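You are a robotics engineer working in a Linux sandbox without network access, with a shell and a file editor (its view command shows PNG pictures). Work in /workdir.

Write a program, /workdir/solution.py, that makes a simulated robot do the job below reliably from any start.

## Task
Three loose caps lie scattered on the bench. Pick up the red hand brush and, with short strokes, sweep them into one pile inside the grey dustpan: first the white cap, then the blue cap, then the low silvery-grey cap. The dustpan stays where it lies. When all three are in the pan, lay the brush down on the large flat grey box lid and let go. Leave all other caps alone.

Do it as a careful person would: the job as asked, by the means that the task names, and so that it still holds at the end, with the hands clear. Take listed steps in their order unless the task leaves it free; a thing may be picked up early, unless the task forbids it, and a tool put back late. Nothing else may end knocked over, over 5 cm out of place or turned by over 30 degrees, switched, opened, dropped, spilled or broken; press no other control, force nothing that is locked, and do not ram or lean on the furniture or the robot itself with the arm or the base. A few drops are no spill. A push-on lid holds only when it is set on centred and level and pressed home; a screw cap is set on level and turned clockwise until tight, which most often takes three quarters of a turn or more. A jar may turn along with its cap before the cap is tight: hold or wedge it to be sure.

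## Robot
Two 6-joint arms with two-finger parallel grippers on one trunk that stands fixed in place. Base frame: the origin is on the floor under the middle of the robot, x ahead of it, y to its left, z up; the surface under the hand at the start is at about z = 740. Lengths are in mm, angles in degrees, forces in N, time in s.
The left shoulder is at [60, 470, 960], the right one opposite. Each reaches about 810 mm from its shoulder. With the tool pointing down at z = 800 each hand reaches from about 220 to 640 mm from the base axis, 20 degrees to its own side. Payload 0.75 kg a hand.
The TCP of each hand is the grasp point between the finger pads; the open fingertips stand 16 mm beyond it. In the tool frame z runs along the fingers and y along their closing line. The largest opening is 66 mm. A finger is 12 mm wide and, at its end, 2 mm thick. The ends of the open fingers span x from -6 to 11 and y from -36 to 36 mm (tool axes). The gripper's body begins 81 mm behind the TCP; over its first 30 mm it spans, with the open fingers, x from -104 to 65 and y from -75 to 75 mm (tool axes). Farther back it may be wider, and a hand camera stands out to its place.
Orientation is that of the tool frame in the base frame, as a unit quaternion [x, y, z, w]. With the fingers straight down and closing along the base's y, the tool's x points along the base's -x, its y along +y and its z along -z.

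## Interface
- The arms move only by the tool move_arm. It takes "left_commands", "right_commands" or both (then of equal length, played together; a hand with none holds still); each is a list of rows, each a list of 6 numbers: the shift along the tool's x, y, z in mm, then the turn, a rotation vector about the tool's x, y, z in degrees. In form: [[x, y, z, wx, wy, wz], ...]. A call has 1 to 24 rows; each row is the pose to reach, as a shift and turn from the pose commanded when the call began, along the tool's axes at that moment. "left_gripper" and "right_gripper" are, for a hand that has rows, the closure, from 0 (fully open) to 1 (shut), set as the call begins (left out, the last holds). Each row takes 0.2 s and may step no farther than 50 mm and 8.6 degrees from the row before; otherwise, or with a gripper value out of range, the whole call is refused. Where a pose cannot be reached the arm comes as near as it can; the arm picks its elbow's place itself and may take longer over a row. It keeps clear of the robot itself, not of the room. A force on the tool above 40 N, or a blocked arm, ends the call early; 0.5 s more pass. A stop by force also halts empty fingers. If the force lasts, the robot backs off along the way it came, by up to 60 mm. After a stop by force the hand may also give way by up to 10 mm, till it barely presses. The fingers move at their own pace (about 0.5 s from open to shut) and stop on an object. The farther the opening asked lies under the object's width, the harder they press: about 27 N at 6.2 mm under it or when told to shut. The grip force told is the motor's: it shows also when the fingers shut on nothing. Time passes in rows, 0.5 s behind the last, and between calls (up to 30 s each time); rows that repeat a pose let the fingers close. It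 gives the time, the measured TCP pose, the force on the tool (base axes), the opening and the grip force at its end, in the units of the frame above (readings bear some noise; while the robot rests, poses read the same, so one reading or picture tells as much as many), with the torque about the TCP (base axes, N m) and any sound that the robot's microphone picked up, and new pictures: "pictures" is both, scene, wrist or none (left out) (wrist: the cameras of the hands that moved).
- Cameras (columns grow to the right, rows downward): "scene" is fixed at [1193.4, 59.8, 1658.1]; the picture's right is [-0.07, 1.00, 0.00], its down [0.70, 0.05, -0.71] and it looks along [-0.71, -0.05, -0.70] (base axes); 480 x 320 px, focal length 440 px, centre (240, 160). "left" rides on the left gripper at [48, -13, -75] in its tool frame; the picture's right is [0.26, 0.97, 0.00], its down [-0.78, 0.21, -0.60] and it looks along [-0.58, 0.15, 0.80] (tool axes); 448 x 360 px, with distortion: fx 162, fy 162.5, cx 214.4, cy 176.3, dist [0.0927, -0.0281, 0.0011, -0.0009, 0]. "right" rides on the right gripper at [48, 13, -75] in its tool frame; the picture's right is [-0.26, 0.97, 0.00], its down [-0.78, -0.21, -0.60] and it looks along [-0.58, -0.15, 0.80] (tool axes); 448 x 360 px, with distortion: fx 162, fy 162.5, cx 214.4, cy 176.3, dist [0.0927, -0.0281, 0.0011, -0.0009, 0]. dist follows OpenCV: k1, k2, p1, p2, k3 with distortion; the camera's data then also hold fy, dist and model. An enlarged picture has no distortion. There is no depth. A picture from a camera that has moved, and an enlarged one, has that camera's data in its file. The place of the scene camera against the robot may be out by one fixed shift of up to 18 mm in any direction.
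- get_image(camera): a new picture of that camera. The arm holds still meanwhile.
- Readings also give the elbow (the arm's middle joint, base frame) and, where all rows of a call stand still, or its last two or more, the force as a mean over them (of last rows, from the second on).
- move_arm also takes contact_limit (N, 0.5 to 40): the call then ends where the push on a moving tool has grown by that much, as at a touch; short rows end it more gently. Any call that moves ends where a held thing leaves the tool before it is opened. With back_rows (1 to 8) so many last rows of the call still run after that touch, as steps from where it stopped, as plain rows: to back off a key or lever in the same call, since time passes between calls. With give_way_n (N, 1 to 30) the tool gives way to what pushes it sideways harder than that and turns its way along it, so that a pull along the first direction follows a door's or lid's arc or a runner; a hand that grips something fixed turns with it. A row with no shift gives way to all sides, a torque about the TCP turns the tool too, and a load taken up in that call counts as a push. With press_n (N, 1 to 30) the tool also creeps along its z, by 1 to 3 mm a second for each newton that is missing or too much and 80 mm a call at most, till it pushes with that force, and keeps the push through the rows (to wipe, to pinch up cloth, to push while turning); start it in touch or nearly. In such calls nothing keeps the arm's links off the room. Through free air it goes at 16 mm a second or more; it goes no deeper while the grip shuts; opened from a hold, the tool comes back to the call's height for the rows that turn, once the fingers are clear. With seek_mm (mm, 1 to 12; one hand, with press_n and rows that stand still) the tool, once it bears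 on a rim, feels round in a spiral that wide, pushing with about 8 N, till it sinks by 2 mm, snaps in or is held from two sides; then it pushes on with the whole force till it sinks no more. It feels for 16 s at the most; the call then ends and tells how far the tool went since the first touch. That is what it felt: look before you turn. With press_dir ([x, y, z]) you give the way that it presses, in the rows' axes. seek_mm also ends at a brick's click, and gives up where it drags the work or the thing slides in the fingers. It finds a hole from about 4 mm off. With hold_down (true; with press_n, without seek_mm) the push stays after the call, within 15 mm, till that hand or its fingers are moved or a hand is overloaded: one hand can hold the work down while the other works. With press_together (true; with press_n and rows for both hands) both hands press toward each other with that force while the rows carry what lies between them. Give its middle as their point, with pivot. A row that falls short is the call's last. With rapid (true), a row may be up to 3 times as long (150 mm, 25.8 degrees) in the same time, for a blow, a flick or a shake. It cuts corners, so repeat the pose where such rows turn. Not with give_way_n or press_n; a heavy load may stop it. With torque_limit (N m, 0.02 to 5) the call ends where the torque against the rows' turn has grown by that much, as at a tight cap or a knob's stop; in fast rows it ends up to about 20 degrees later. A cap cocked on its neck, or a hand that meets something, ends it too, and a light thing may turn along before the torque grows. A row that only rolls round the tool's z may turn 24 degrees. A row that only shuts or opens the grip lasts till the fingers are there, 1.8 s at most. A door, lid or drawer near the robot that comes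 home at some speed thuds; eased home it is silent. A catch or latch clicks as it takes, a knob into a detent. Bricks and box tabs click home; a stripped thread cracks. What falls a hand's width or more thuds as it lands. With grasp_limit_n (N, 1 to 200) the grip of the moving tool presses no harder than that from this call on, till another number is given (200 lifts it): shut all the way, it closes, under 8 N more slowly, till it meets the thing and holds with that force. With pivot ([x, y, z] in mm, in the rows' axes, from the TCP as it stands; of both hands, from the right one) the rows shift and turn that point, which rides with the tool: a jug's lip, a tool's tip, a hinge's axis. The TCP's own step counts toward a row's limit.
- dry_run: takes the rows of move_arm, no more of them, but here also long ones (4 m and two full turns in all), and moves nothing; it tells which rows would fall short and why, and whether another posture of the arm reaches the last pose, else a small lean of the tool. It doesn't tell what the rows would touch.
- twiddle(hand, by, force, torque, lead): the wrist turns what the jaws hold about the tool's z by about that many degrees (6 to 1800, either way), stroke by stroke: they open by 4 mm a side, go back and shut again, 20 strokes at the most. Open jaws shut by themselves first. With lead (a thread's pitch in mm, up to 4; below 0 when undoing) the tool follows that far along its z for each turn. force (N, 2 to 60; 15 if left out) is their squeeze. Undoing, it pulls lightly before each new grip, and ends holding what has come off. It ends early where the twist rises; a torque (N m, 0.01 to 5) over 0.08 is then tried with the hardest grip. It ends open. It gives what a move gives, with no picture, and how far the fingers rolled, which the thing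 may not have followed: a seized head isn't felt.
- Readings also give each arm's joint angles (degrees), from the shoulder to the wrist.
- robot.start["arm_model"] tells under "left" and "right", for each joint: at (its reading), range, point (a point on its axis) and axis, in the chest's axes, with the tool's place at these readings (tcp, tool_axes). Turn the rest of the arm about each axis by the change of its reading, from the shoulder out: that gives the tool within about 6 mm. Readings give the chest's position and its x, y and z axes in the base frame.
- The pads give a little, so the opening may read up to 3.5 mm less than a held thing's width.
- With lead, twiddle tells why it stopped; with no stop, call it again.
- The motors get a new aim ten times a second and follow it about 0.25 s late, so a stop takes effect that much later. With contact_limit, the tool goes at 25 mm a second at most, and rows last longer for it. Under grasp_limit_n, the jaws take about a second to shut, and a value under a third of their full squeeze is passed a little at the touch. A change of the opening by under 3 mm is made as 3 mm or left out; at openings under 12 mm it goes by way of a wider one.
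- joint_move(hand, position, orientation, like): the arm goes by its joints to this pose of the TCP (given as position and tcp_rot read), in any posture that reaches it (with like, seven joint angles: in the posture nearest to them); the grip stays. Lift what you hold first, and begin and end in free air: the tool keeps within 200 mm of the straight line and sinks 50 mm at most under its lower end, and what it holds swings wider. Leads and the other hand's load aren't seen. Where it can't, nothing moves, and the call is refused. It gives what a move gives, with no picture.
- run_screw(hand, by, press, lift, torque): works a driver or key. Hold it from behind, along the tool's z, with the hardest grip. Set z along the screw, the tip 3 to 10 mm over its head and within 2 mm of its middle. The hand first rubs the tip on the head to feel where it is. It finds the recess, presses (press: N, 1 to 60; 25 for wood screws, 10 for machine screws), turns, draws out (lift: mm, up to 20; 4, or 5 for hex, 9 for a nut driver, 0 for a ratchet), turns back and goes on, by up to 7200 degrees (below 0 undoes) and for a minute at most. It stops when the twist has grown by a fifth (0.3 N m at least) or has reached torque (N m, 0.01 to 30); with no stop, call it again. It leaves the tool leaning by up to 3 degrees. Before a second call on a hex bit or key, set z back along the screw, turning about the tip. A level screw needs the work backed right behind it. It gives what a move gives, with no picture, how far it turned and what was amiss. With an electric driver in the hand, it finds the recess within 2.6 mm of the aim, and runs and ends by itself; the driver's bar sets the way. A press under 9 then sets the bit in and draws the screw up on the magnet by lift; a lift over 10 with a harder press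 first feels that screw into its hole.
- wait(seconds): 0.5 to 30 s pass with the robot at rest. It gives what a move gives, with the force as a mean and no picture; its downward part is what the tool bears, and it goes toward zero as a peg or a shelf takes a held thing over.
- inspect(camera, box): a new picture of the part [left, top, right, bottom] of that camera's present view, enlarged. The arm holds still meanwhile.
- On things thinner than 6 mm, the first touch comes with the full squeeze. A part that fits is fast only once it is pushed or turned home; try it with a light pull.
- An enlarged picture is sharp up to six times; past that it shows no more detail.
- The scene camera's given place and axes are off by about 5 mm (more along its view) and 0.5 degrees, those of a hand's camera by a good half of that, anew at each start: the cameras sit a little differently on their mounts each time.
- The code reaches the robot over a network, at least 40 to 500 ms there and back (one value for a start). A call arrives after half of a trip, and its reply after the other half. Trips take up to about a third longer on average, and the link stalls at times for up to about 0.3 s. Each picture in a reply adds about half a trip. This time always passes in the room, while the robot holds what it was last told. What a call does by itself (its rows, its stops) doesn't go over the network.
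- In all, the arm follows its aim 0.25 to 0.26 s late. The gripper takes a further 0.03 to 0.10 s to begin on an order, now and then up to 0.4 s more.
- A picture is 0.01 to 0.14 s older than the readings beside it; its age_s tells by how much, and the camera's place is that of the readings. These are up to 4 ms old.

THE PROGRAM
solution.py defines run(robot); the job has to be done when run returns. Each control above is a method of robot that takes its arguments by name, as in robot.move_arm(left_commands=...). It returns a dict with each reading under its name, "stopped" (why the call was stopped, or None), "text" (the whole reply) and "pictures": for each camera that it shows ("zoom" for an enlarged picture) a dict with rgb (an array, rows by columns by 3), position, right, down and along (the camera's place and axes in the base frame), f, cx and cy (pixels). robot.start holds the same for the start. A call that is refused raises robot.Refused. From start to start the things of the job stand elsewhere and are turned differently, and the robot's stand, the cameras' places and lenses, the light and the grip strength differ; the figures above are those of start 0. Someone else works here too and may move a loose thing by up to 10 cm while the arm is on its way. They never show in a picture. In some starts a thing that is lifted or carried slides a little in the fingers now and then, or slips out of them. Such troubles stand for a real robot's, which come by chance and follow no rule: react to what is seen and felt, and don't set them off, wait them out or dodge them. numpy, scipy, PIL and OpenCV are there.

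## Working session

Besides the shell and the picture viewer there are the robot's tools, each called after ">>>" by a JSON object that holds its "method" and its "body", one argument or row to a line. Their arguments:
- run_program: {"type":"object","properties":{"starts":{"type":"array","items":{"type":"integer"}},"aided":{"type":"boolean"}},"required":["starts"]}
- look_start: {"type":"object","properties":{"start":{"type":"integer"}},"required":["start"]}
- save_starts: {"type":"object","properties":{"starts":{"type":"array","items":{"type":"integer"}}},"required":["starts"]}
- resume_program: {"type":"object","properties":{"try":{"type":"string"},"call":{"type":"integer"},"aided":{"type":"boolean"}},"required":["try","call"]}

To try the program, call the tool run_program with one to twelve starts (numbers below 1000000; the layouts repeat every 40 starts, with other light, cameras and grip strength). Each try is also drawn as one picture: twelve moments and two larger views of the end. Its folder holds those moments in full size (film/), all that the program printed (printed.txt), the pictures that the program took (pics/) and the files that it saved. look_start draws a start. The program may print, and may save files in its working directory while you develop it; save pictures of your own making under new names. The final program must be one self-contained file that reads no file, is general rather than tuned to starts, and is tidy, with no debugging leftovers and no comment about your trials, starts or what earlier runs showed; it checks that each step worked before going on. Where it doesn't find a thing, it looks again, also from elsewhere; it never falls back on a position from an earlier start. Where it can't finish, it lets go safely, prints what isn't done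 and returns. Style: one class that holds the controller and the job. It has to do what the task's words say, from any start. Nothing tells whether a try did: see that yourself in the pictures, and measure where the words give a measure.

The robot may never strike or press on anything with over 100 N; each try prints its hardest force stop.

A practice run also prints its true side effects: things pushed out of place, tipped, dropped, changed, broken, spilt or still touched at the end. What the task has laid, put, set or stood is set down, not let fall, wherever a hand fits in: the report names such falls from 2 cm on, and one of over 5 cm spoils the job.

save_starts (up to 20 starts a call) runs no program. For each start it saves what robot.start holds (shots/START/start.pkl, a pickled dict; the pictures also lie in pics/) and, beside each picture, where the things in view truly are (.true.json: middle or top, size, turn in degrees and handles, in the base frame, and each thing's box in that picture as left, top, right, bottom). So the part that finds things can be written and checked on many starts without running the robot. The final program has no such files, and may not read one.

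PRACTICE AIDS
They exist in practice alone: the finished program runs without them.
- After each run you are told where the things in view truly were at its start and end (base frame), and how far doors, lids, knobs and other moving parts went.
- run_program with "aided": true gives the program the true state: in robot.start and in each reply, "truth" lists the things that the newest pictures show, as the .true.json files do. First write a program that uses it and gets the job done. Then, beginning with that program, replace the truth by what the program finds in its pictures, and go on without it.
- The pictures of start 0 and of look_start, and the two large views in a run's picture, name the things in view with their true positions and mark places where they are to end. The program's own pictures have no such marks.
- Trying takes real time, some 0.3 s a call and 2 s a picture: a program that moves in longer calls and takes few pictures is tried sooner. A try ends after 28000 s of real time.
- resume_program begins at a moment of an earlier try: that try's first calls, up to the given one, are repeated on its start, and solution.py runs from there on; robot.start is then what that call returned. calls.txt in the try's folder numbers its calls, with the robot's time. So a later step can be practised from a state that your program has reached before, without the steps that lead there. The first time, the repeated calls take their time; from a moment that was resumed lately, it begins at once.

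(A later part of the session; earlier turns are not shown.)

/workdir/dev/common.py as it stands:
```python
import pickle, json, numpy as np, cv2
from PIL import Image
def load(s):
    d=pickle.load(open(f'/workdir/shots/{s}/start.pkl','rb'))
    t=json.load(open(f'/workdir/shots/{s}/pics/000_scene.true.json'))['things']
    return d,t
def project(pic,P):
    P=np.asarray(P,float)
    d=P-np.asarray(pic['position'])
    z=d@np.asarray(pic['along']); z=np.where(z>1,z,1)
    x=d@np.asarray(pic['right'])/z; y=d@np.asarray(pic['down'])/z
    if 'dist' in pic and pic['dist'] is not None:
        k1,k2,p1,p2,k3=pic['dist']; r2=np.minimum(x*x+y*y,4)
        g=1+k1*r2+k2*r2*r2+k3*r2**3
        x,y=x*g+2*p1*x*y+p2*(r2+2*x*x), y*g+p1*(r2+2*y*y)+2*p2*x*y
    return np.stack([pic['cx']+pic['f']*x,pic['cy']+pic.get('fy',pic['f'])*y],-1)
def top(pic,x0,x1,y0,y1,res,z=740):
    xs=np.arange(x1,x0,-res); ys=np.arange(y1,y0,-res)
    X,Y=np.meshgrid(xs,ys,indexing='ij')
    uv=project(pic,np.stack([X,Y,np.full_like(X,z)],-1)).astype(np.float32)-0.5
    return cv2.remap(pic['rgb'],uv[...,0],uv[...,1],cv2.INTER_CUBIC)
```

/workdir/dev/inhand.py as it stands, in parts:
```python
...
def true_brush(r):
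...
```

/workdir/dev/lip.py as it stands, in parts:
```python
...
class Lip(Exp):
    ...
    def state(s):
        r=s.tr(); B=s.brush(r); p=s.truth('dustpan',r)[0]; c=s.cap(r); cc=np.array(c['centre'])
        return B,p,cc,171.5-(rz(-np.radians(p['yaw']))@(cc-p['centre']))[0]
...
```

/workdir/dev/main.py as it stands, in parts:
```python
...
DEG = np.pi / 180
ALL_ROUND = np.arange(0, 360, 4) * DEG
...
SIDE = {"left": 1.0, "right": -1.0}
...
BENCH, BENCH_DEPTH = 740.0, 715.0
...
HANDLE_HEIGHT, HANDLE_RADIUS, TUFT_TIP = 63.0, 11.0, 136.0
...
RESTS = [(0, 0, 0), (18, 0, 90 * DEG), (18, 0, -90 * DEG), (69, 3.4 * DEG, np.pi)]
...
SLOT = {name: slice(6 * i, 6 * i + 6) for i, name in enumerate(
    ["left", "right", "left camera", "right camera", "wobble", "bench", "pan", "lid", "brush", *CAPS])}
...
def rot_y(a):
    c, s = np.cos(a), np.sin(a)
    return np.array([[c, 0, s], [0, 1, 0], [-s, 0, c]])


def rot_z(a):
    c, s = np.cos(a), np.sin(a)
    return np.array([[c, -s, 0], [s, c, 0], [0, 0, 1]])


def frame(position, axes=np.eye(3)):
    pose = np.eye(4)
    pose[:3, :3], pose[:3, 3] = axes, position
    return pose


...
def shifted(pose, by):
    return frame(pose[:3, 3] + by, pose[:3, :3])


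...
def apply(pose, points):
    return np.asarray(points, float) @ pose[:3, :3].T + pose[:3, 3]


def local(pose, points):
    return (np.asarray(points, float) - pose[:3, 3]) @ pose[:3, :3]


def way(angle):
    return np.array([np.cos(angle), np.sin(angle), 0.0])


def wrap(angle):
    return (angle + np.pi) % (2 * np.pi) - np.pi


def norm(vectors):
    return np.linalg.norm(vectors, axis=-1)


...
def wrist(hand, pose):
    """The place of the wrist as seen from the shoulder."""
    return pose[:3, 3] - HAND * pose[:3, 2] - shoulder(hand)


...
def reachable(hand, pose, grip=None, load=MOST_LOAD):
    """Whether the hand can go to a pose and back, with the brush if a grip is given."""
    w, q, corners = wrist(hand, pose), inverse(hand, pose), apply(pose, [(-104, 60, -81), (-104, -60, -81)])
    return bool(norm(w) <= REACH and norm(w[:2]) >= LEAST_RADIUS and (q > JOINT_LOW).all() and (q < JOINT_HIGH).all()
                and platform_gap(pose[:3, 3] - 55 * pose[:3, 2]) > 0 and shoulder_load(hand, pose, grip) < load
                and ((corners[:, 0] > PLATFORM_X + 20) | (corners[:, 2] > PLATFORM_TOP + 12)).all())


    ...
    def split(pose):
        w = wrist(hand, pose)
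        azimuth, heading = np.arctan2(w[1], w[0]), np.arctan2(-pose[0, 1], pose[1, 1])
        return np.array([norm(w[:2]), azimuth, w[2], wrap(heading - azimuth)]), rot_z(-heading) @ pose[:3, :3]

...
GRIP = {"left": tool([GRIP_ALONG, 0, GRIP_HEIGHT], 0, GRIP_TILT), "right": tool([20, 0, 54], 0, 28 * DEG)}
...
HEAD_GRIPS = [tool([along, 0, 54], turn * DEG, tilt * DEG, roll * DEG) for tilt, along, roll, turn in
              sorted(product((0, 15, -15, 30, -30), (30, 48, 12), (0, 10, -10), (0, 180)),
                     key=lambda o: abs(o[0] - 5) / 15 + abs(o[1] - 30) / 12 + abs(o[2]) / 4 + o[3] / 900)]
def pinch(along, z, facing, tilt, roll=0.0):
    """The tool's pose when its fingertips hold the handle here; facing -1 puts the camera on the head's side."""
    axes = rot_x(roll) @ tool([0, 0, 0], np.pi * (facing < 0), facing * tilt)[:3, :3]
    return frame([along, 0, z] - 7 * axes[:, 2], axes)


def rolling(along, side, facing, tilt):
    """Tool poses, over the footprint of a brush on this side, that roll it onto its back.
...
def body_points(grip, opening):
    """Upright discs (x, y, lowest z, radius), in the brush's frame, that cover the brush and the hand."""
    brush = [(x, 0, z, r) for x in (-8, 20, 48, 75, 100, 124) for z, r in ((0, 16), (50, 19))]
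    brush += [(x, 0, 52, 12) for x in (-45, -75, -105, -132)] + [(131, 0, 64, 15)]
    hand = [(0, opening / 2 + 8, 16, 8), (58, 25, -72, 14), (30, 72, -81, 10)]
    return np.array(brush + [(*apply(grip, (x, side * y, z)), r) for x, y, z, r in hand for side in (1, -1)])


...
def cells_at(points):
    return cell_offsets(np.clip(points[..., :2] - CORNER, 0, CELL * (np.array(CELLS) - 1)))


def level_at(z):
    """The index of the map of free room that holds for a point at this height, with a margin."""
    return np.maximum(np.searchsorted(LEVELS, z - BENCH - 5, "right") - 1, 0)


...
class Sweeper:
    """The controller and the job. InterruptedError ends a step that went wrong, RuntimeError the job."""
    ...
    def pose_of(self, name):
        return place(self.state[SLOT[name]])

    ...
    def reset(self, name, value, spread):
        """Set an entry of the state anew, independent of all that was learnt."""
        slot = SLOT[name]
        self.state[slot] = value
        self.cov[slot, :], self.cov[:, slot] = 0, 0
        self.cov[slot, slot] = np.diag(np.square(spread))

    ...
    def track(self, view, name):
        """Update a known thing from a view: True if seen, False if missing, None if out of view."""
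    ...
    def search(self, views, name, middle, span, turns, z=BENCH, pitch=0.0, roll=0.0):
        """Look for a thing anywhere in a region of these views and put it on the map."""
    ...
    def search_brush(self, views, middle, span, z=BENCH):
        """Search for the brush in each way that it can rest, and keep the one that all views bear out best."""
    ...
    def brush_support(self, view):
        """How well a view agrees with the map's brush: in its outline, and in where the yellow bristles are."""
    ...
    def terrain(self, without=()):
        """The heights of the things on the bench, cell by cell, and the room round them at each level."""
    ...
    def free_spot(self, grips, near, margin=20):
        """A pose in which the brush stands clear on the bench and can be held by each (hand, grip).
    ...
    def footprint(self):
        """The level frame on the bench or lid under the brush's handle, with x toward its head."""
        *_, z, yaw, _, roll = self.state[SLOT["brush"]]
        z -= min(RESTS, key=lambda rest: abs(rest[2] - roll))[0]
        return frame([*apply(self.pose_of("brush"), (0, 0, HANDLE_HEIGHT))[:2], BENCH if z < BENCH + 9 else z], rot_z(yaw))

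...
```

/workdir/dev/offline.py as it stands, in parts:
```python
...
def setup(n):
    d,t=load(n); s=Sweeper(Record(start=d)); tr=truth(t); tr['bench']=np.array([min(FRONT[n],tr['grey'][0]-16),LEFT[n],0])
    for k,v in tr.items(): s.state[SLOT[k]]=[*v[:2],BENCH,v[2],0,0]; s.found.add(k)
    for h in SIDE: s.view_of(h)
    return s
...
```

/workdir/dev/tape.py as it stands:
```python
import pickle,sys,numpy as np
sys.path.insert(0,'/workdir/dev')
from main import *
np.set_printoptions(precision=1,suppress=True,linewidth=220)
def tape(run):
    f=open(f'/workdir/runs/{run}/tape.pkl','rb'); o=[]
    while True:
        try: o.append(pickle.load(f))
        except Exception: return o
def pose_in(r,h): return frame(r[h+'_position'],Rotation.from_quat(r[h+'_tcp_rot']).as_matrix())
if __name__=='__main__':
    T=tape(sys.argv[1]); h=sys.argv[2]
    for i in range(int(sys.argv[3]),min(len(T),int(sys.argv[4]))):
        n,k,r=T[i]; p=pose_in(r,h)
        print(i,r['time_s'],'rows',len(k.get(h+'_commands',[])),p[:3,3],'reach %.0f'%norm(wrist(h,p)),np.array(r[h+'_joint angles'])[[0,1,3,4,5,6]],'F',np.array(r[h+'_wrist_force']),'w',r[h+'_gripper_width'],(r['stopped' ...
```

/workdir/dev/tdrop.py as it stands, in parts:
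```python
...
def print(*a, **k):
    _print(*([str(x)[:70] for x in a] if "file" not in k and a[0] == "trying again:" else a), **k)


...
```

```bash
cd /workdir/dev; cat > cs.py <<'E'
import sys,pickle,copy,time; sys.path.insert(0,'/workdir/dev')
from main import *
np.set_printoptions(precision=1,suppress=True,linewidth=220)
def revive(d):
    s=Sweeper.__new__(Sweeper); s.__dict__.update(copy.deepcopy(d)); s.route=None; return s
def case(run): return pickle.load(open(f'/workdir/dev/cases/{run}.pkl','rb'))
def herr(s,t):
    v=s.state[SLOT['brush']]
    return f"r{v[5]/DEG:.0f} p{v[4]/DEG:.0f} yaw{wrap(v[3]-t['yaw']*DEG)/DEG:.0f} e{(apply(s.pose_of('brush'),(-84,0,63))-t['handles'][0]).round().astype(int)}"
E
cat > t_rest.py <<'E'
from cs import *
def probe(s,views,middle,span,z=BENCH):
    before=(s.state,s.cov); out=[]
    for (h,p,r),turns in product(RESTS,np.split(ALL_ROUND,2)):
        s.state,s.cov=(x.copy() for x in before)
        if s.search(views,'brush',middle,span,turns,z+h,p,r):
            sup=[s.brush_support(v) for v in views]; tight=(sum(sup),herr(s,t)); value=s.state[SLOT['brush']].copy()
            s.state,s.cov=(x.copy() for x in before)
            s.reset('brush',value,[60,60,25,0.3,8*DEG,0])
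            ok=[s.track(v,'brush') for v in views]
            out.append((tight,(sum(s.brush_support(v) for v in views),herr(s,t),ok)))
    for a,b in sorted(out,key=lambda o:-max(o[0][0],o[1][0]))[:3]: print(f'      tight {a[0]:4.0f} {a[1]:36s} loose {b[0]:4.0f} {b[1]:36s} {b[2]}')
for run in sys.argv[1:]:
    for c in case(run)['searches']:
        t=c['truth']
        if not t or t['tilt']<4 and abs(t['centre'][2]-779)<2: continue
        s=revive(c['me']); print(run,c['n'],'views',len(c['views']),'tilt',t['tilt'],'cz',t['centre'][2]-740,'hz',t['handles'][0][2]-740,flush=True)
        probe(s,c['views'],*c['args'])
E
export OMP_NUM_THREADS=1; (python3 t_rest.py 064_start320 064_start322 064_start323 057_start157 > /tmp/a.txt & python3 t_rest.py 064_start326 064_start328 053_start257 > /tmp/b.txt; wait); cat /tmp/a.txt /tmp/b.txt
```

```text
064_start320 35 views 2 tilt 90 cz 26.0 hz 28.0
      tight   45 r90 p-0 yaw179 e[ 15 179 -11]        loose   59 r90 p6 yaw-177 e[ 21 181 -22]        [True, True]
      tight   49 r-90 p0 yaw-3 e[ 9  1 -9]            loose   45 r-90 p1 yaw-4 e[-1 -8  3]            [None, True]
      tight   39 r180 p4 yaw-6 e[ 16  24 -16]         loose   14 r180 p7 yaw-9 e[-3 37  8]            [None, True]
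064_start322 35 views 2 tilt 90 cz 18.0 hz 18.0
      tight  103 r-90 p-1 yaw-2 e[ 0  1 -1]           loose  100 r-90 p-2 yaw-2 e[-1 -1 -5]           [True, True]
      tight   50 r90 p-1 yaw-5 e[ 0  1 -1]            loose   51 r90 p-2 yaw-5 e[ 0  0 -5]            [True, True]
      tight   42 r-90 p1 yaw179 e[ 86 149   2]        loose   22 r-90 p-2 yaw178 e[ 92 154   5]       [True, True]
064_start322 51 views 2 tilt 90 cz 18.0 hz 18.0
      tight   95 r90 p0 yaw2 e[2 2 0]                 loose   73 r90 p-1 yaw3 e[ 3  2 -4]             [False, True]
      tight   20 r-90 p0 yaw5 e[2 2 0]                loose  -34 r-90 p2 yaw5 e[  7   3 -14]          [False, True]
      tight  -22 r180 p3 yaw3 e[ 2 -3 -8]             loose   17 r180 p-8 yaw3 e[ 2 -1  1]            [True, True]
064_start322 65 views 2 tilt 177 cz 30.0 hz 11.0
      tight   90 r180 p3 yaw-1 e[ 0 -1  0]            loose   92 r180 p-2 yaw1 e[-1  0  5]            [True, True]
      tight   32 r90 p-1 yaw2 e[-1 -2  3]             loose   35 r90 p-3 yaw2 e[ 1 -3  0]             [True, True]
      tight   10 r180 p4 yaw-179 e[-3 10  2]          loose   15 r180 p5 yaw-179 e[-5 13 13]          [True, True]
064_start322 91 views 2 tilt 89 cz 19.0 hz 15.0
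      tight   56 r90 p-0 yaw4 e[11 -5  4]             loose   51 r90 p-1 yaw2 e[ 4 -2  3]             [False, True]
      tight   14 r90 p1 yaw-177 e[184 -32   5]        loose   18 r90 p1 yaw-177 e[181 -32  10]        [True, False]
      tight    1 r180 p6 yaw-178 e[174 -30   3]       loose   12 r180 p14 yaw179 e[170 -30   8]       [True, True]
064_start323 36 views 2 tilt 1 cz 43.0 hz 67.0
      tight  105 r0 p2 yaw-0 e[ 1 -2  4]              loose  105 r0 p3 yaw-0 e[ 2 -3  6]              [True, True]
      tight  -11 r-90 p0 yaw1 e[-29  31 -49]          loose   58 r-90 p6 yaw4 e[ 2 -2  4]             [True, True]
      tight  -11 r-90 p0 yaw1 e[-29  31 -49]          loose   57 r-90 p6 yaw4 e[ 2 -2  4]             [True, True]
057_start157 33 views 2 tilt 143 cz 33.0 hz 17.0
057_start157 34 views 3 tilt 143 cz 33.0 hz 17.0
057_start157 35 views 3 tilt 143 cz 33.0 hz 17.0
057_start157 36 views 3 tilt 143 cz 33.0 hz 17.0
      tight   40 r180 p3 yaw-8 e[-2 -3 -7]            loose   44 r180 p2 yaw-7 e[-11 -19 -21]         [None, None, True]
      tight   31 r180 p4 yaw-178 e[105  14  -4]       loose   34 r180 p8 yaw-175 e[108  15  -2]       [True, None, True]
      tight   27 r90 p-0 yaw-2 e[-1  3  1]            loose   16 r90 p-2 yaw-1 e[ -8  -7 -10]         [None, None, True]
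057_start157 44 views 2 tilt 142 cz 33.0 hz 17.0
      tight   85 r-90 p1 yaw3 e[2 4 0]                loose   72 r-90 p3 yaw4 e[4 2 5]                [True, False]
      tight   41 r90 p1 yaw-0 e[2 2 1]                loose   37 r90 p2 yaw-0 e[2 2 2]                [True, True]
      tight   15 r180 p4 yaw-1 e[ 1  3 -4]            loose   13 r180 p1 yaw-1 e[3 2 4]               [True, True]
057_start157 51 views 2 tilt 143 cz 33.0 hz 16.0
      tight   71 r180 p3 yaw-4 e[ 1  2 -4]            loose   72 r180 p-3 yaw-2 e[2 3 2]              [True, True]
      tight   71 r-90 p0 yaw3 e[2 4 0]                loose   70 r-90 p2 yaw-0 e[2 5 1]               [True, True]
      tight   48 r90 p0 yaw-1 e[1 3 0]                loose   47 r90 p0 yaw-1 e[1 3 0]                [True, True]
057_start157 58 views 2 tilt 142 cz 33.0 hz 17.0
      tight  116 r-90 p-1 yaw0 e[0 4 1]               loose   97 r-90 p0 yaw2 e[2 4 2]                [True, True]
      tight   90 r180 p3 yaw-6 e[-1  0 -6]            loose   97 r180 p-2 yaw-3 e[-2  1 -3]           [True, True]
      tight   39 r90 p-0 yaw-3 e[1 3 1]               loose   39 r90 p-1 yaw-2 e[1 3 2]               [True, True]
057_start157 65 views 2 tilt 142 cz 33.0 hz 17.0
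      tight   80 r-90 p0 yaw-1 e[4 3 1]               loose  101 r-90 p-8 yaw4 e[ 0  2 -1]            [True, True]
      tight   87 r180 p3 yaw-5 e[ 3  0 -5]            loose   82 r180 p-1 yaw-3 e[4 2 1]              [True, True]
      tight   30 r90 p1 yaw-2 e[5 3 2]                loose   32 r90 p2 yaw-3 e[6 3 3]                [True, True]
057_start157 72 views 2 tilt 142 cz 33.0 hz 17.0
      tight   83 r-90 p-1 yaw3 e[-1  4 -1]            loose   83 r-90 p-2 yaw3 e[-1  4 -1]            [False, True]
      tight   20 r180 p4 yaw-2 e[ 1  3 -4]            loose   50 r180 p1 yaw-2 e[5 4 7]               [True, True]
      tight   34 r90 p-0 yaw-2 e[1 4 1]               loose   37 r90 p-1 yaw-1 e[1 3 0]               [True, True]
057_start157 75 views 2 tilt 142 cz 33.0 hz 17.0
      tight   34 r90 p0 yaw-1 e[2 3 2]                loose   42 r90 p1 yaw-1 e[1 3 0]                [True, True]
      tight   13 r180 p4 yaw-2 e[ 0  3 -4]            loose   42 r180 p-1 yaw-1 e[1 2 3]              [True, True]
      tight   -0 r180 p4 yaw178 e[ 2  4 -5]           loose  -34 r180 p7 yaw178 e[14  6 14]           [True, False]
057_start157 83 views 2 tilt 143 cz 33.0 hz 16.0
      tight   66 r-90 p0 yaw3 e[1 5 1]                loose   74 r-90 p1 yaw-1 e[0 5 1]               [True, True]
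      tight   71 r180 p3 yaw-5 e[ 0  3 -4]            loose   72 r180 p-3 yaw-2 e[2 5 4]              [True, True]
      tight   49 r90 p0 yaw-1 e[0 3 1]                loose   46 r90 p0 yaw-2 e[0 4 1]                [True, True]
064_start326 35 views 2 tilt 2 cz 43.0 hz 64.0
      tight  108 r0 p1 yaw0 e[-4  0  2]               loose  106 r0 p1 yaw0 e[-4  1  4]               [True, True]
064_start326 47 views 2 tilt 90 cz 18.0 hz 19.0
      tight  110 r-90 p0 yaw-3 e[-1  3  0]            loose  110 r-90 p1 yaw-3 e[-2  3  1]            [True, True]
      tight   45 r90 p0 yaw-6 e[-1  2 -1]             loose   50 r90 p1 yaw-6 e[ 0  1 -2]             [True, True]
      tight   39 r-90 p1 yaw179 e[ 120 -120    2]     loose   36 r-90 p1 yaw179 e[ 122 -121    1]     [True, True]
064_start326 62 views 2 tilt 90 cz 18.0 hz 18.0
      tight   94 r90 p1 yaw2 e[-2  2  2]              loose   94 r90 p-1 yaw3 e[ 0  0 -3]             [True, True]
      tight   32 r-90 p1 yaw6 e[-1  1  1]             loose   27 r-90 p-3 yaw7 e[  1   0 -12]         [False, True]
      tight   20 r180 p4 yaw4 e[ 0 -1 -6]             loose   20 r180 p6 yaw4 e[ 0 -1 -8]             [True, True]
064_start326 76 views 2 tilt 177 cz 30.0 hz 11.0
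      tight   80 r180 p3 yaw0 e[-2  1  0]             loose   80 r180 p-3 yaw1 e[-3  1  6]            [True, True]
      tight   23 r-90 p0 yaw2 e[-3  0  8]             loose   35 r-90 p6 yaw1 e[-4  1 15]             [False, True]
      tight   30 r90 p-0 yaw2 e[-2  0  3]             loose   34 r90 p-3 yaw2 e[-1 -2 -3]             [True, True]
064_start326 102 views 2 tilt 92 cz 23.0 hz 20.0
      tight  106 r-90 p-1 yaw-1 e[-2  3  0]           loose  106 r-90 p-1 yaw-1 e[-2  2  2]           [True, True]
      tight   47 r90 p-1 yaw-5 e[-2  3 -1]            loose   45 r90 p-1 yaw-5 e[-2  2  1]            [True, True]
      tight   20 r90 p2 yaw176 e[159  63   7]         loose   40 r90 p6 yaw175 e[157  62  11]         [True, True]
064_start326 118 views 2 tilt 90 cz 18.0 hz 18.0
      tight   94 r90 p1 yaw2 e[1 2 2]                 loose   94 r90 p1 yaw2 e[1 1 2]                 [True, True]
      tight   32 r-90 p-0 yaw6 e[ 2  0 -1]            loose   10 r-90 p-4 yaw7 e[  4  -1 -14]         [False, True]
      tight   18 r180 p4 yaw4 e[ 3 -1 -6]             loose   18 r180 p5 yaw4 e[ 3 -1 -8]             [True, True]
064_start326 132 views 2 tilt 177 cz 30.0 hz 11.0
      tight   80 r180 p3 yaw0 e[1 1 0]                loose   80 r180 p-3 yaw1 e[0 2 6]               [True, True]
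      tight   30 r90 p-0 yaw2 e[-1  6  8]             loose   34 r90 p-4 yaw2 e[ 2 -2 -3]             [True, True]
      tight    9 r180 p4 yaw-179 e[-6 27  3]          loose   20 r180 p5 yaw-179 e[-4 15 17]          [True, True]
064_start326 159 views 2 tilt 84 cz 31.0 hz 20.0
      tight   95 r-90 p-1 yaw5 e[-3 -6 -3]            loose   95 r-90 p-7 yaw-2 e[-10   0   5]        [True, True]
      tight   43 r90 p-1 yaw0 e[ 4 -6 -5]             loose   47 r90 p-6 yaw-3 e[ 2 -5 -3]            [True, True]
      tight   28 r-90 p2 yaw-175 e[-119 -120   -3]    loose   40 r-90 p10 yaw-179 e[-119 -113   10]   [True, True]
064_start328 35 views 2 tilt 177 cz 30.0 hz 11.0
      tight   28 r180 p4 yaw-0 e[6 1 1]               loose   27 r180 p3 yaw-0 e[18  0 16]            [None, True]
      tight   12 r90 p0 yaw0 e[9 1 8]                 loose   13 r90 p-1 yaw1 e[16  1 18]             [None, True]
      tight  -33 r-90 p0 yaw-179 e[15 -1  9]          loose  -34 r-90 p4 yaw-178 e[23 -1 21]          [False, True]
053_start257 211 views 2 tilt 90 cz 18.0 hz 18.0
      tight  109 r90 p1 yaw2 e[-5 -2 -1]              loose  109 r90 p1 yaw2 e[-4 -2 -2]              [True, True]
      tight  109 r90 p1 yaw2 e[-5 -2 -1]              loose  109 r90 p1 yaw2 e[-4 -2 -2]              [True, True]
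      tight   30 r180 p2 yaw-0 e[-5 -5 -8]            loose   39 r180 p-1 yaw1 e[-4 -3 -3]            [True, True]
053_start257 229 views 2 tilt 90 cz 18.0 hz 18.0
      tight   94 r-90 p-0 yaw-2 e[-7  1 -1]           loose  104 r-90 p-1 yaw-2 e[-7  0 -3]           [True, True]
      tight   37 r90 p-0 yaw-5 e[-8 -1 -1]            loose   37 r90 p-0 yaw-5 e[-8  0 -1]            [True, True]
      tight   18 r180 p4 yaw-4 e[-7 -1 -7]            loose   18 r180 p8 yaw-4 e[ -7  -1 -11]         [True, True]
053_start257 237 views 2 tilt 90 cz 18.0 hz 18.0
      tight  119 r-90 p0 yaw-3 e[-8 -1  0]            loose  121 r-90 p0 yaw-2 e[-9 -1 -1]            [True, True]
      tight   45 r90 p0 yaw-6 e[-8 -1  0]             loose   47 r90 p0 yaw-6 e[-7 -1  0]             [True, True]
      tight    6 r180 p3 yaw5 e[-15  -4  -7]          loose   30 r180 p-8 yaw-4 e[-9 -8 -3]           [True, True]
053_start257 248 views 2 tilt 90 cz 18.0 hz 18.0
      tight  117 r-90 p1 yaw-2 e[-9  0  0]            loose  118 r-90 p0 yaw-2 e[-10   0  -1]         [True, True]
      tight    3 r180 p3 yaw-3 e[-11  -3  -8]         loose   32 r180 p-8 yaw-4 e[-11  -7  -3]        [True, True]
      tight   30 r90 p0 yaw-6 e[-9  0  0]             loose   30 r90 p0 yaw-5 e[-9  0  0]             [True, True]
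053_start257 263 views 2 tilt 90 cz 18.0 hz 18.0
      tight  111 r90 p1 yaw3 e[-6  2  1]              loose  109 r90 p0 yaw3 e[-5  1 -3]              [True, True]
      tight   24 r-90 p-0 yaw7 e[-6  0 -1]            loose   20 r-90 p-3 yaw7 e[-4 -3 -3]            [True, False]
      tight    6 r180 p2 yaw0 e[-4  1 -7]             loose   20 r180 p-6 yaw3 e[-6  0  2]            [True, True]
053_start257 277 views 2 tilt 177 cz 30.0 hz 11.0
      tight   59 r90 p-2 yaw-1 e[-7 -1  2]            loose   55 r90 p-3 yaw-5 e[-6 -2 -4]            [True, True]
      tight   50 r180 p3 yaw0 e[-10   3  -1]          loose   50 r180 p3 yaw0 e[-8 -1 -6]             [True, True]
      tight   46 r-90 p-2 yaw-2 e[-8 -1  2]           loose   47 r-90 p-2 yaw-2 e[-8 -1 -2]           [True, True]
053_start257 285 views 2 tilt 177 cz 30.0 hz 11.0
      tight  104 r180 p2 yaw-0 e[-6  1 -1]            loose  104 r180 p0 yaw1 e[-7  1  1]             [True, True]
      tight   72 r-90 p1 yaw3 e[-6 -1  2]             loose   77 r-90 p-1 yaw4 e[-3  0 -4]            [True, True]
      tight   22 r90 p-1 yaw-178 e[-84 153   2]       loose   42 r90 p3 yaw-178 e[-82 150   0]        [True, True]
```

```bash
cd /workdir/dev; grep -v "look \|search_brush" ../runs/057_start157/log.txt | tail -32 | cut -c1-150; cat ../runs/057_start157/printed.txt; cat > t_reach.py <<'E'
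from cs import *
for run in sys.argv[1:]:
    c=case(run); s=revive(c['end']); 
    q=c['searches'][-1]; s=revive(q['me']); s.search_brush(q['views'],*q['args'])
    roll=s.state[SLOT['brush']][5]; side=round(np.sin(roll)); print(run,herr(s,q['truth']),s.footprint()[:3,3])
    for hand in SIDE:
      for along in (-50,-80,-112,-128):
        o=''
        for facing in (1,-1):
          for tilt in (-50,-35,-20,0,20,35,48,60):
            grip=pinch(along,15 if side else 13 if roll else 60,facing,tilt*DEG)
            brush, body = s.footprint(), body_points(grip, 34)[-6:]
            points = apply(brush, body[:, :3])
            room = (s.terrain().room[level_at(points[:, 2]), cells_at(points)] - body[:, 3]).min()
            ok=all(reachable(hand, shifted(brush @ grip, 5 * way(a * DEG)), grip) for a in range(0, 360, 90))
            o+='+' if ok and room>0 else 'c' if ok else '.'
          o+=' '
        print('  ',hand,along,o)
    for hand in ('left',):
      for facing in (1,-1):
        height,last_tilt=(22,20) if side else (HANDLE_HEIGHT+4,45); along=-112
        arc = [(rot_y(p) @ [along - TUFT_TIP, 0, height], t) for p, t in np.linspace((68, 45), (0, last_tilt), 16) * DEG]
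        laying = [pinch(TUFT_TIP + x, z, -facing, t) for (x, _, z), t in arc]
        later = rolling(-80, -side, 1, 0)[::7] if side else [GRIP[hand] if hand == "left" else HEAD_GRIPS[0]]
        for margin in (80,40,10):
            spot = s.free_spot([(hand, pose) for pose in laying[::15] + later], s.footprint() @ frame([0, 0, 0], rot_z(np.pi)), margin=margin)
            print('   spot facing',facing,'margin',margin,None if spot is None else spot[:2,3])
E
OMP_NUM_THREADS=1 python3 t_reach.py 064_start320 064_start323 064_start328
```

```text
   pan[649 306]/-135 e[-1  5]/0.6
   lid[ 554 -406]/90 e[6 2]/0.4
   bench[192 400]/1
   white[ 622 -121] e[3 3]
   blue[ 405 -101] e[3 0]
   grey[267  -6] e[4 5]
   offs [ 0.1  0.2  0.1 -2.   1.  -0.7  1.2  0.  -0.2 -2.3 -1.9  2.8]
[10 39s] check_brush right True brush[ 294 -411]/81/r0/z-0 e[ 5 -2]/0.6
[14 48s] take right w 35.4 seat 0/0
[16 56s] track_caps ['white']
[16 56s] find_cap white[ 620 -119] e[1 5] pan[649 306]/-136 e[0 5]/0.5 age 2 seat 0/0 w 65.9
[16 56s] next_stroke white at [318.5 283.1] dir 134 turn -90 L 115.0 hold [  1. 116.  14.   0.]  price 45.4
[20 76s] sweep_stroke 
[29 91s] put brush[360 -20]/15/r0/z0 e[ 14 -73]/5.0
[31 100s] check_brush left False brush[360 -20]/15/r0/z0 e[ 14 -73]/5.0
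[31 100s] take raised the brush isn't where it was
[36 116s] find_brush brush[345  51]/2/r180/z69 e[-1 -2]/-8.1
[37 122s] check_brush left True brush[342  56]/3/r180/z70 e[-4  3]/-6.8
[44 142s] find_brush brush[333 131]/10/r90/z17 e[-13  78]/-0.3
[45 147s] check_brush left True brush[334 132]/9/r90/z17 e[-12  79]/-0.6
[51 165s] find_brush brush[357  13]/13/r-90/z16 e[ 11 -39]/3.2
[52 169s] check_brush left True brush[353   9]/11/r-90/z17 e[  7 -43]/0.8
[58 184s] find_brush brush[353   9]/10/r-90/z20 e[  7 -44]/0.2
[59 189s] check_brush left True brush[353   8]/9/r-90/z20 e[  7 -45]/-0.6
[65 203s] find_brush brush[349  61]/5/r180/z70 e[3 8]/-5.0
[66 207s] check_brush left True brush[347  64]/5/r180/z70 e[ 1 11]/-4.7
[72 225s] find_brush brush[353  14]/13/r-90/z17 e[  8 -39]/2.7
[73 231s] check_brush left False brush[353  14]/13/r-90/z17 e[  8 -39]/2.7
[75 235s] find_brush brush[334 131]/9/r90/z18 e[-11  78]/-1.0
[76 239s] check_brush left True brush[333 131]/9/r90/z18 e[-12  78]/-0.6
[83 258s] find_brush brush[346  62]/6/r180/z70 e[ 0 10]/-4.7
[84 262s] check_brush left True brush[345  62]/6/r180/z71 e[-1 10]/-4.9
trying again: the brush isn't where it was
trying again: the grip missed the brush
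trying again: the grip missed the brush
trying again: the grip missed the brush
trying again: the grip missed the brush
trying again: the grip missed the brush
trying again: the brush isn't where it was
trying again: the grip missed the brush
trying again: the grip missed the brush
stopping: too many tries; not done: the white cap isn't in the pan, the blue cap isn't in the pan, the grey cap isn't in the pan, the brush isn't on the lid
calls 89 swept 0 laid False wall 313
064_start320 r-90 p0 yaw-3 e[ 9  1 -9] [469.8 182.9 740. ]
   left -50 +++++... +++++... 
   left -80 ++++.... ++++.... 
   left -112 ++++.... ++++.... 
   left -128 ++++.... ++++.... 
   right -50 ........ ........ 
   right -80 ........ ........ 
   right -112 ........ ........ 
   right -128 ........ .......+ 
   spot facing 1 margin 80 None
   spot facing 1 margin 40 None
   spot facing 1 margin 10 None
   spot facing -1 margin 80 None
   spot facing -1 margin 40 None
   spot facing -1 margin 10 None
064_start323 r0 p2 yaw-0 e[ 1 -2  4] [385.3 255.6 740. ]
   left -50 ++++++.. ..+++... 
   left -80 cccccc.. ..ccc... 
   left -112 +++++... ..+++... 
   left -128 ++++.... ..++.... 
   right -50 ........ ........ 
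   right -80 ........ ........ 
   right -112 ........ ........ 
   right -128 ........ ........ 
   spot facing 1 margin 80 [440.  20.]
   spot facing 1 margin 40 [440.  20.]
   spot facing 1 margin 10 [440.  20.]
   spot facing -1 margin 80 [420.  40.]
   spot facing -1 margin 40 [420.  40.]
   spot facing -1 margin 10 [420.  40.]
064_start328 r180 p4 yaw-0 e[6 1 2] [316.7 137.8 740. ]
   left -50 ccccc... ..c..... 
   left -80 ccc..... ..c..... 
   left -112 +....... ........ 
   left -128 ........ ........ 
   right -50 ........ ........ 
   right -80 ........ ........ 
   right -112 ........ ........ 
   right -128 ........ ........ 
   spot facing 1 margin 80 [460.  80.]
   spot facing 1 margin 40 [460.  80.]
   spot facing 1 margin 10 [460.  80.]
   spot facing -1 margin 80 [460.  80.]
   spot facing -1 margin 40 [460.  80.]
   spot facing -1 margin 10 [460.  80.]
```

```bash
cd /workdir/dev; python3 tape.py 063_start301 right 11 26; cat rput3.py; ls ../runs/063_start301/film | head -20
```

```text
11 44.4 rows 6 [ 318.9 -206.4  792.8] reach 379 [ 44.5  23.3 113.7   2.7  45.5 -56.2] F [-0.8 -1.8  4.9] w 65.9 
12 46.1 rows 3 [ 318.8 -206.9  791.9] reach 380 [ 44.5  23.5 113.7   2.5  45.5 -55.9] F [2.3 0.8 5.6] w 34.6 
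13 48.2 rows 6 [ 319.8 -202.4  896.9] reach 405 [ 44.5  11.6 107.4   2.7  63.5 -56. ] F [-0.8  0.3 -5.6] w 34.3 
14 52.2 rows 16 [412. -73. 895.] reach 556 [47.4 41.7 57.9  2.8 83.1 50.1] F [-18.4 -20.6  -5.6] w 34.3 
15 54.2 rows 6 [421.6 -64.8 817.8] reach 555 [47.2 49.4 58.6  3.  74.5 50. ] F [0.1 0.2 2.2] w 34.3 
16 55.6 rows 3 [422.1 -65.3 816.2] reach 555 [47.1 49.6 58.6  3.1 74.4 49.9] F [-7.5 -6.4  1.9] w 34.8 
17 57.0 rows 3 [423. -64. 799.] reach 555 [47.3 51.2 58.8  2.7 72.4 50. ] F [4.4 4.  3.7] w 34.8 
18 58.5 rows 3 [421.8 -63.9 793.5] reach 554 [47.3 51.8 58.8  2.8 72.1 50.1] F [-1.7 -0.5  3. ] w 34.8 
19 59.8 rows 3 [421.8 -63.5 793.1] reach 554 [47.3 51.9 58.8  2.9 72.  50.1] F [-6.3 -4.6  7.1] w 34.8 
20 61.2 rows 3 [423.1 -60.7 791.2] reach 554 [47.4 51.9 59.2  3.1 70.6 49.9] F [4.9 7.6 9.9] w 34.3 
21 62.4 rows 2 [423.  -61.1 791.1] reach 554 [47.4 51.9 59.2  3.1 70.7 49.9] F [-6.1 -7.9 -3.4] w 34.3 
22 64.1 rows 3 [423.1 -61.2 791.4] reach 554 [47.4 51.9 59.2  3.  70.8 49.9] F [-0.2 -0.3 -1.6] w 39.2 
23 65.7 rows 3 [423.4 -60.6 791.4] reach 554 [47.4 51.8 59.2  3.  70.6 49.9] F [ 6.1  5.7 -1.5] w 65.9 
24 67.9 rows 7 [419.5 -63.6 861.7] reach 558 [47.4 45.6 57.2  3.1 79.  50.2] F [-19.2 -20.4  -1.9] w 65.9 
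25 73.7 rows 24 [ 370.3 -418.3 1099.6] reach 466 [ 7.6 -7.  90.5  3.  98.2 23.1] F [15.3  1.6  9.8] w 65.9 
from inhand import *
for run in sys.argv[1:]:
    T=tape(run)
    for i in range(2,len(T)-3):
        if T[i-1][2].get("holder")=="right" and T[i][2].get("holder") is None and T[i][1].get("right_gripper",0)>0.3:
            k=i-2
            while len(T[k][1].get("right_commands",[]))<=4 and i-k<12: k-=1
            o=[]; P=[pose_in(T[j][2],"right") for j in range(k+1,i)]; t=[true_brush(T[j][2]) for j in range(k+1,i+1)]
            if None in t or len(P)<3: continue
            for j,p,b in list(zip(range(k+1,i),P,t))[-5:]:
                low=apply(b[0],[(-24,0,0),(136,0,0)])[:,2].min()-t[-1][0][2,3]
                o.append(f"{low:2.0f}/F{T[j][2]['right_wrist_force'][2]:3.0f}/y{local(P[-1],p[:3,3])[1]:2.0f}")
            print(run[:3],run[9:].ljust(3),"  ".join(o).rjust(70),"-> p%.0f r%.0f"%(t[-2][1][1]/DEG,wrap(t[-1][1][2])/DEG))
00_0s.png
01_48s.png
02_74s.png
03_118s.png
04_169s.png
05_239s.png
06_302s.png
07_422s.png
08_581s.png
09_761s.png
10_848s.png
11_960s.png
```

```bash
cd /workdir/dev; cat inhand.py | head -30; cat rgrip.py; OMP_NUM_THREADS=1 python3 rgrip.py $(cd ../runs; ls -d 061* 062* 063* 064*) 2>&1 | tail -70
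```

```text
from tape import *
from scipy.optimize import least_squares
def true_brush(r):
    b=[t for t in r.get("truth",[]) if t["name"]=="hand brush"]
    if not b: return None
    b=b[0]; d=np.array(b["handles"][0])-b["centre"]; ext=b["foot_top_z"][1]-b["foot_top_z"][0]
    def res(v):
        R=rot_z(v[0])@rot_y(v[1])@rot_x(v[2])
        return [*(R@[-85,0,24]-d),(np.arccos(R[2,2])/DEG-b["tilt"]),wrap(v[0]-b["yaw"]*DEG)/DEG,abs(R[2])@[284,36,78]-ext]
    v=min((least_squares(res,[b["yaw"]*DEG,0.05,r0]) for r0 in (-0.3,0.3,3.1)),key=lambda o:o.cost).x
    R=rot_z(v[0])@rot_y(v[1])@rot_x(v[2]); return frame(b["centre"]-R@[0,0,39],R),v
if __name__=="__main__":
    T=tape(sys.argv[1]); h=sys.argv[2]; last=T[-1][2]["state"]
    for i in range(int(sys.argv[3]),min(len(T),int(sys.argv[4]))):
        r=T[i][2]; t=true_brush(r)
        if t is None or (len(sys.argv)>5 and not r["pictures"]): continue
        q=inverse(h,pose_in(r,h)); p=forward(h,q+last[SLOT[h]]+FLEX*gravity(h,q)); rel=GRIP["left"]@np.linalg.inv(p)@t[0]
        e=Rotation.from_matrix(rel[:3,:3]).as_euler("ZYX")/DEG
        print(i,"%.0fs"%r["time_s"],"brush",t[0][:3,3],"pitch roll",t[1][1:]/DEG,"| in hand ypr",e,"grip at",local(t[0],p[:3,3]),"w",r[h+"_gripper_width"],"pic" if r["pictures"] else "")
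from inhand import *
import re
o=[]
for run in sys.argv[1:]:
    T=tape(run)
    for m in re.finditer(r"^\[(\d+) \d+s\] take right",open(f"/workdir/runs/{run}/log.txt").read(),re.M):
        i=int(m[1]); r=T[i-1][2]; t=true_brush(r)
        if t is None: continue
        q=inverse("right",pose_in(r,"right")); p=forward("right",q+T[i][2]["state"][SLOT["right"]]+FLEX*gravity("right",q))
        b=true_brush(T[i][2]); q=inverse("right",pose_in(T[i][2],"right")); p2=forward("right",q+T[i][2]["state"][SLOT["right"]]+FLEX*gravity("right",q))
        o.append((p[2,3]-740,r["right_gripper_width"],abs(np.arcsin(b[0][:3,2]@p2[:3,1]))/DEG,np.arccos(-p[2,2])/DEG))
o=np.array(o)
for lo in range(46,62,2):
    s=o[(o[:,0]>=lo)&(o[:,0]<lo+2)]
    if len(s): print("z",lo,len(s),"w",np.percentile(s[:,1],[0,10,50,100]),"roll",np.percentile(s[:,2],[50,90,100]))
for lo,hi in ((30,34),(34,34.8),(34.8,35.2),(35.2,35.7),(35.7,36.2),(36.2,40)):
    s=o[(o[:,1]>=lo)&(o[:,1]<hi)]
    if len(s): print("w",lo,len(s),"z",np.percentile(s[:,0],[0,50,100]),"roll",np.percentile(s[:,2],[50,90,100]),"tilt",np.percentile(s[:,3],[0,50,100]))
z 48 1 w [32.2 32.2 32.2 32.2] roll [1. 1. 1.]
z 50 3 w [33.3 33.4 33.6 34.6] roll [0.8 3.5 4.1]
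z 52 38 w [33.3 33.3 34.  35.8] roll [0.3 2.2 4. ]
z 54 50 w [33.1 33.7 35.5 35.7] roll [0.6 1.1 5.2]
z 56 16 w [33.9 35.4 35.5 35.8] roll [0.6 1.3 1.6]
w 30 29 z [49.6 53.6 56.1] roll [0.6 1.5 2.3] tilt [ 0.   0.3 30. ]
w 34 13 z [50.4 53.1 55.9] roll [0.5 3.5 5.2] tilt [ 0.1 14.8 28. ]
w 34.8 4 z [53.5 54.3 55.6] roll [1.2 1.9 2.1] tilt [ 0.1  7.6 15.1]
w 35.2 53 z [52.5 54.8 57.7] roll [0.5 1.2 4. ] tilt [ 0.1 14.9 30.3]
w 35.7 9 z [53.1 55.7 56.2] roll [0.3 1.8 2.5] tilt [0.1 0.2 0.6]
```

```bash
cd /workdir/dev; cat > rput4.py <<'E'
from inhand import *
for run in sys.argv[1:]:
    T=tape(run)
    for i in range(2,len(T)-3):
        if T[i-1][2].get("holder")=="right" and T[i][2].get("holder") is None and T[i][1].get("right_gripper",0)>0.3:
            k=i-2
            while len(T[k][1].get("right_commands",[]))<=4 and i-k<12: k-=1
            t=[true_brush(T[j][2]) for j in range(k-1,i+3)]
            if None in t: continue
            P=[pose_in(T[j][2],"right") for j in range(k+1,i)]
            side=[local(P[-1],p[:3,3])[1] for p in P]
            print(run[:3],run[9:].ljust(3),"w %.1f %.1f"%(T[k][2]['right_gripper_width'],T[i-1][2]['right_gripper_width']),"reach %.0f"%norm(wrist("right",P[-1])),"side %4.1f"%(np.ptp(side[-4:])),"roll",*["%4.0f"%(wrap(b[1][2])/DEG) for b in [t[0]]+t[-7:]])
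E
OMP_NUM_THREADS=1 python3 rput4.py $(cd ../runs; ls -d 057* 062* 063* 064*) 2>&1 | sort -k4 -n | tail -70
```

```text
063 312 w 21.8 21.5 reach 268 side  0.0 roll   -0   -0   -1    0    0    0    0
063 312 w 32.2 32.5 reach 537 side  3.9 roll    2    1    1    1    1    2    0    0
063 306 w 33.1 33.1 reach 581 side  4.2 roll   -0   -0   -5   -6   -6   -1   -0   -0
057 44  w 33.6 33.6 reach 424 side  1.3 roll    4    4    4    2    2    0    0    0
063 303 w 33.6 33.1 reach 579 side  1.9 roll    1    2   -2    6    5   -0   -0   -0
063 301 w 33.8 33.5 reach 494 side  3.4 roll    0   -1   -1    0    1   -1   -0   -0
063 300 w 33.9 33.6 reach 505 side  4.3 roll   -1   -2   -1    4    4    0    0    0
063 302 w 34.0 34.0 reach 585 side  1.6 roll   -1   -0    0    0   -1    2    0    0
063 301 w 34.3 34.3 reach 554 side  3.3 roll   -6   -6   -6   -9   -8  -11  -25  179
063 304 w 34.3 33.6 reach 550 side  1.4 roll   -1   -1   -5   -5   -5    0    0    0
063 310 w 34.7 35.0 reach 514 side  2.2 roll   -1    1   -1   -1   -1   -0   -0   -0
057 117 w 34.8 34.8 reach 496 side  3.5 roll    4    3   -3    3    3    0    0    0
062 117 w 34.8 34.8 reach 495 side  1.9 roll    4    4    3    3    3    1    0    0
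057 157 w 35.4 35.4 reach 488 side  0.8 roll   -3   -0    0   -0   -1   -9  -22 -142
063 306 w 35.4 35.7 reach 423 side  2.1 roll    1    0    0   -1   -1   -0   -0   -0
064 328 w 35.4 35.9 reach 399 side  3.0 roll   -0    0    0    0    0    0    0    0
057 117 w 35.5 35.5 reach 487 side  1.1 roll   -2   -2   -3   -3   -1   -2    0    0
057 84  w 35.5 35.5 reach 423 side  1.4 roll    2   -2    1   -1   -1    0    0    0
057 84  w 35.5 35.5 reach 541 side  3.2 roll    1   -1    0    1    1    0    0    0
062 117 w 35.5 35.9 reach 488 side  1.9 roll   -0   -1   -1    0    0   -0   -0   -0
062 157 w 35.5 35.8 reach 488 side  3.2 roll   -1   -1    0   -0   -0    0    0    0
062 157 w 35.5 35.8 reach 496 side  1.9 roll   -2    0    1    0    0    0    0    0
062 84  w 35.5 35.8 reach 542 side  8.2 roll   -1    0    0   -1   -1    1   -0   -0
063 302 w 35.5 35.7 reach 456 side  3.5 roll    0    0   -1    1    1   -0   -0   -0
063 305 w 35.5 35.8 reach 412 side  0.8 roll   -1   -1   -1   -0   -0   -0   -0   -0
063 305 w 35.5 35.8 reach 569 side  0.3 roll   -1   -0   -0    0   -0    1   -0   -0
063 308 w 35.5 32.8 reach 569 side  0.6 roll    1    2    5    6    5   -0   -0   -0
063 308 w 35.5 35.8 reach 412 side  1.7 roll   -1   -1   -1   -1   -0   -0   -0   -0
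063 310 w 35.5 35.8 reach 412 side  5.5 roll    1    0    0    0    0   -2   -0   -0
063 312 w 35.5 35.8 reach 395 side  1.4 roll    1    1    1    0    0    0    0    0
064 322 w 35.5 35.9 reach 398 side  2.4 roll   -1   -1   -1   -0    0    0    0    0
064 326 w 35.5 35.8 reach 568 side  4.4 roll   -0   -1   -1    0   -0    0    0    0
063 307 w 35.6 35.8 reach 411 side  2.4 roll   -0   -0   -1    0    0    0    0    0
063 309 w 35.6 35.8 reach 525 side  1.0 roll   -0   -0    0    0    0    0    0    0
063 309 w 35.6 35.8 reach 533 side  1.9 roll   -2    2   -1    0    1   -0   -0   -0
064 320 w 35.6 35.6 reach 434 side  1.6 roll   -1   -1    1    1    1    0    0    0
064 321 w 35.6 35.6 reach 432 side  2.0 roll   -1   -0   -0    1    1    0    0    0
064 323 w 35.6 35.9 reach 320 side  2.7 roll   -2    1    1    1   -1    0    0    0
062 44  w 35.7 35.7 reach 424 side  0.9 roll   -1    1   -0   -1   -0   -0   -0   -0
062 44  w 35.7 35.7 reach 541 side  4.5 roll    0   -0   -0   -1   -1   -0   -0   -0
063 300 w 35.7 35.7 reach 369 side  0.9 roll   -1   -2   -1    0    0   -0   -0   -0
063 303 w 35.7 35.7 reach 433 side  3.3 roll   -1    1   -1    1    1    0    0    0
063 304 w 35.7 35.7 reach 482 side  0.8 roll   -0   -0    0    0    0    0    0    0
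063 304 w 35.7 35.7 reach 548 side  1.0 roll   -1    0   -1    0    0    0    0    0
063 307 w 35.7 35.0 reach 564 side  2.7 roll    0   -0    1   -2   -3    0    0    0
062 84  w 35.8 35.8 reach 423 side  1.4 roll    3    1    0    1    1    0    0    0
```

```bash
cd /workdir/dev; cat > t_spot.py <<'E'
from cs import *
from offline import setup
import main
def rolling2(along, side, facing, tilt, a0=94, a1=176):
    return [shifted(pinch(along, 22, facing, tilt, side * (a - 135 * DEG)), [0, side * 17 * np.cos(a), 0]) for a in np.linspace(a0, a1, 15) * DEG]
for n in map(int,sys.argv[1:]):
    s=setup(n); o=f'{n:2d} '
    for a1 in (176,150):
      for side in (1,-1):
        for facing in (1,-1):
            along=-112
            arc = [(rot_y(p) @ [along - TUFT_TIP, 0, 22], t) for p, t in np.linspace((68, 45), (0, 20), 16) * DEG]
            laying = [pinch(TUFT_TIP + x, z, -facing, t) for (x, _, z), t in arc]
            for f2 in (1,-1):
                later = rolling2(-80, -side, f2, 0,94,a1)[::7]
                spot = s.free_spot([('left', pose) for pose in laying[::15] + later], frame([450,200,740]), margin=80)
                o+='.' if spot is None else '+'
            o+=' '
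        o+=' '
      o+='| '
    print(o,flush=True)
E
export OMP_NUM_THREADS=1; (timeout 500 python3 t_spot.py 0 1 2 3 4 5 6 7 > /tmp/a.txt & timeout 500 python3 t_spot.py 8 9 11 12 13 14 15 16 > /tmp/b.txt; wait); cat /tmp/a.txt /tmp/b.txt
```

```text
 0 .. ..  .. ..  | .. ..  .. ..  | 
 1 ++ ++  ++ ++  | ++ ++  ++ ++  | 
 2 ++ ++  ++ ++  | ++ ++  ++ ++  | 
 3 .. ..  .. ..  | ++ ++  .+ ++  | 
 4 ++ ++  ++ ++  | ++ ++  ++ ++  | 
 5 ++ ++  ++ ++  | ++ ++  ++ ++  | 
 6 ++ ++  ++ ++  | ++ ++  ++ ++  | 
 7 .. ..  .+ .+  | .. +.  ++ ++  | 
 8 .. ++  .+ ++  | +. +.  .. +.  | 
 9 ++ ++  ++ ++  | ++ ++  ++ ++  | 
11 ++ ++  ++ ++  | ++ ++  ++ ++  | 
12 ++ ++  ++ ++  | ++ ++  ++ ++  | 
13 ++ ++  ++ ++  | ++ ++  ++ ++  | 
14 ++ ++  ++ ++  | ++ ++  ++ ++  | 
15 ++ ++  ++ ++  | ++ ++  ++ ++  | 
16 ++ ++  ++ ++  | ++ ++  ++ ++  | 
```

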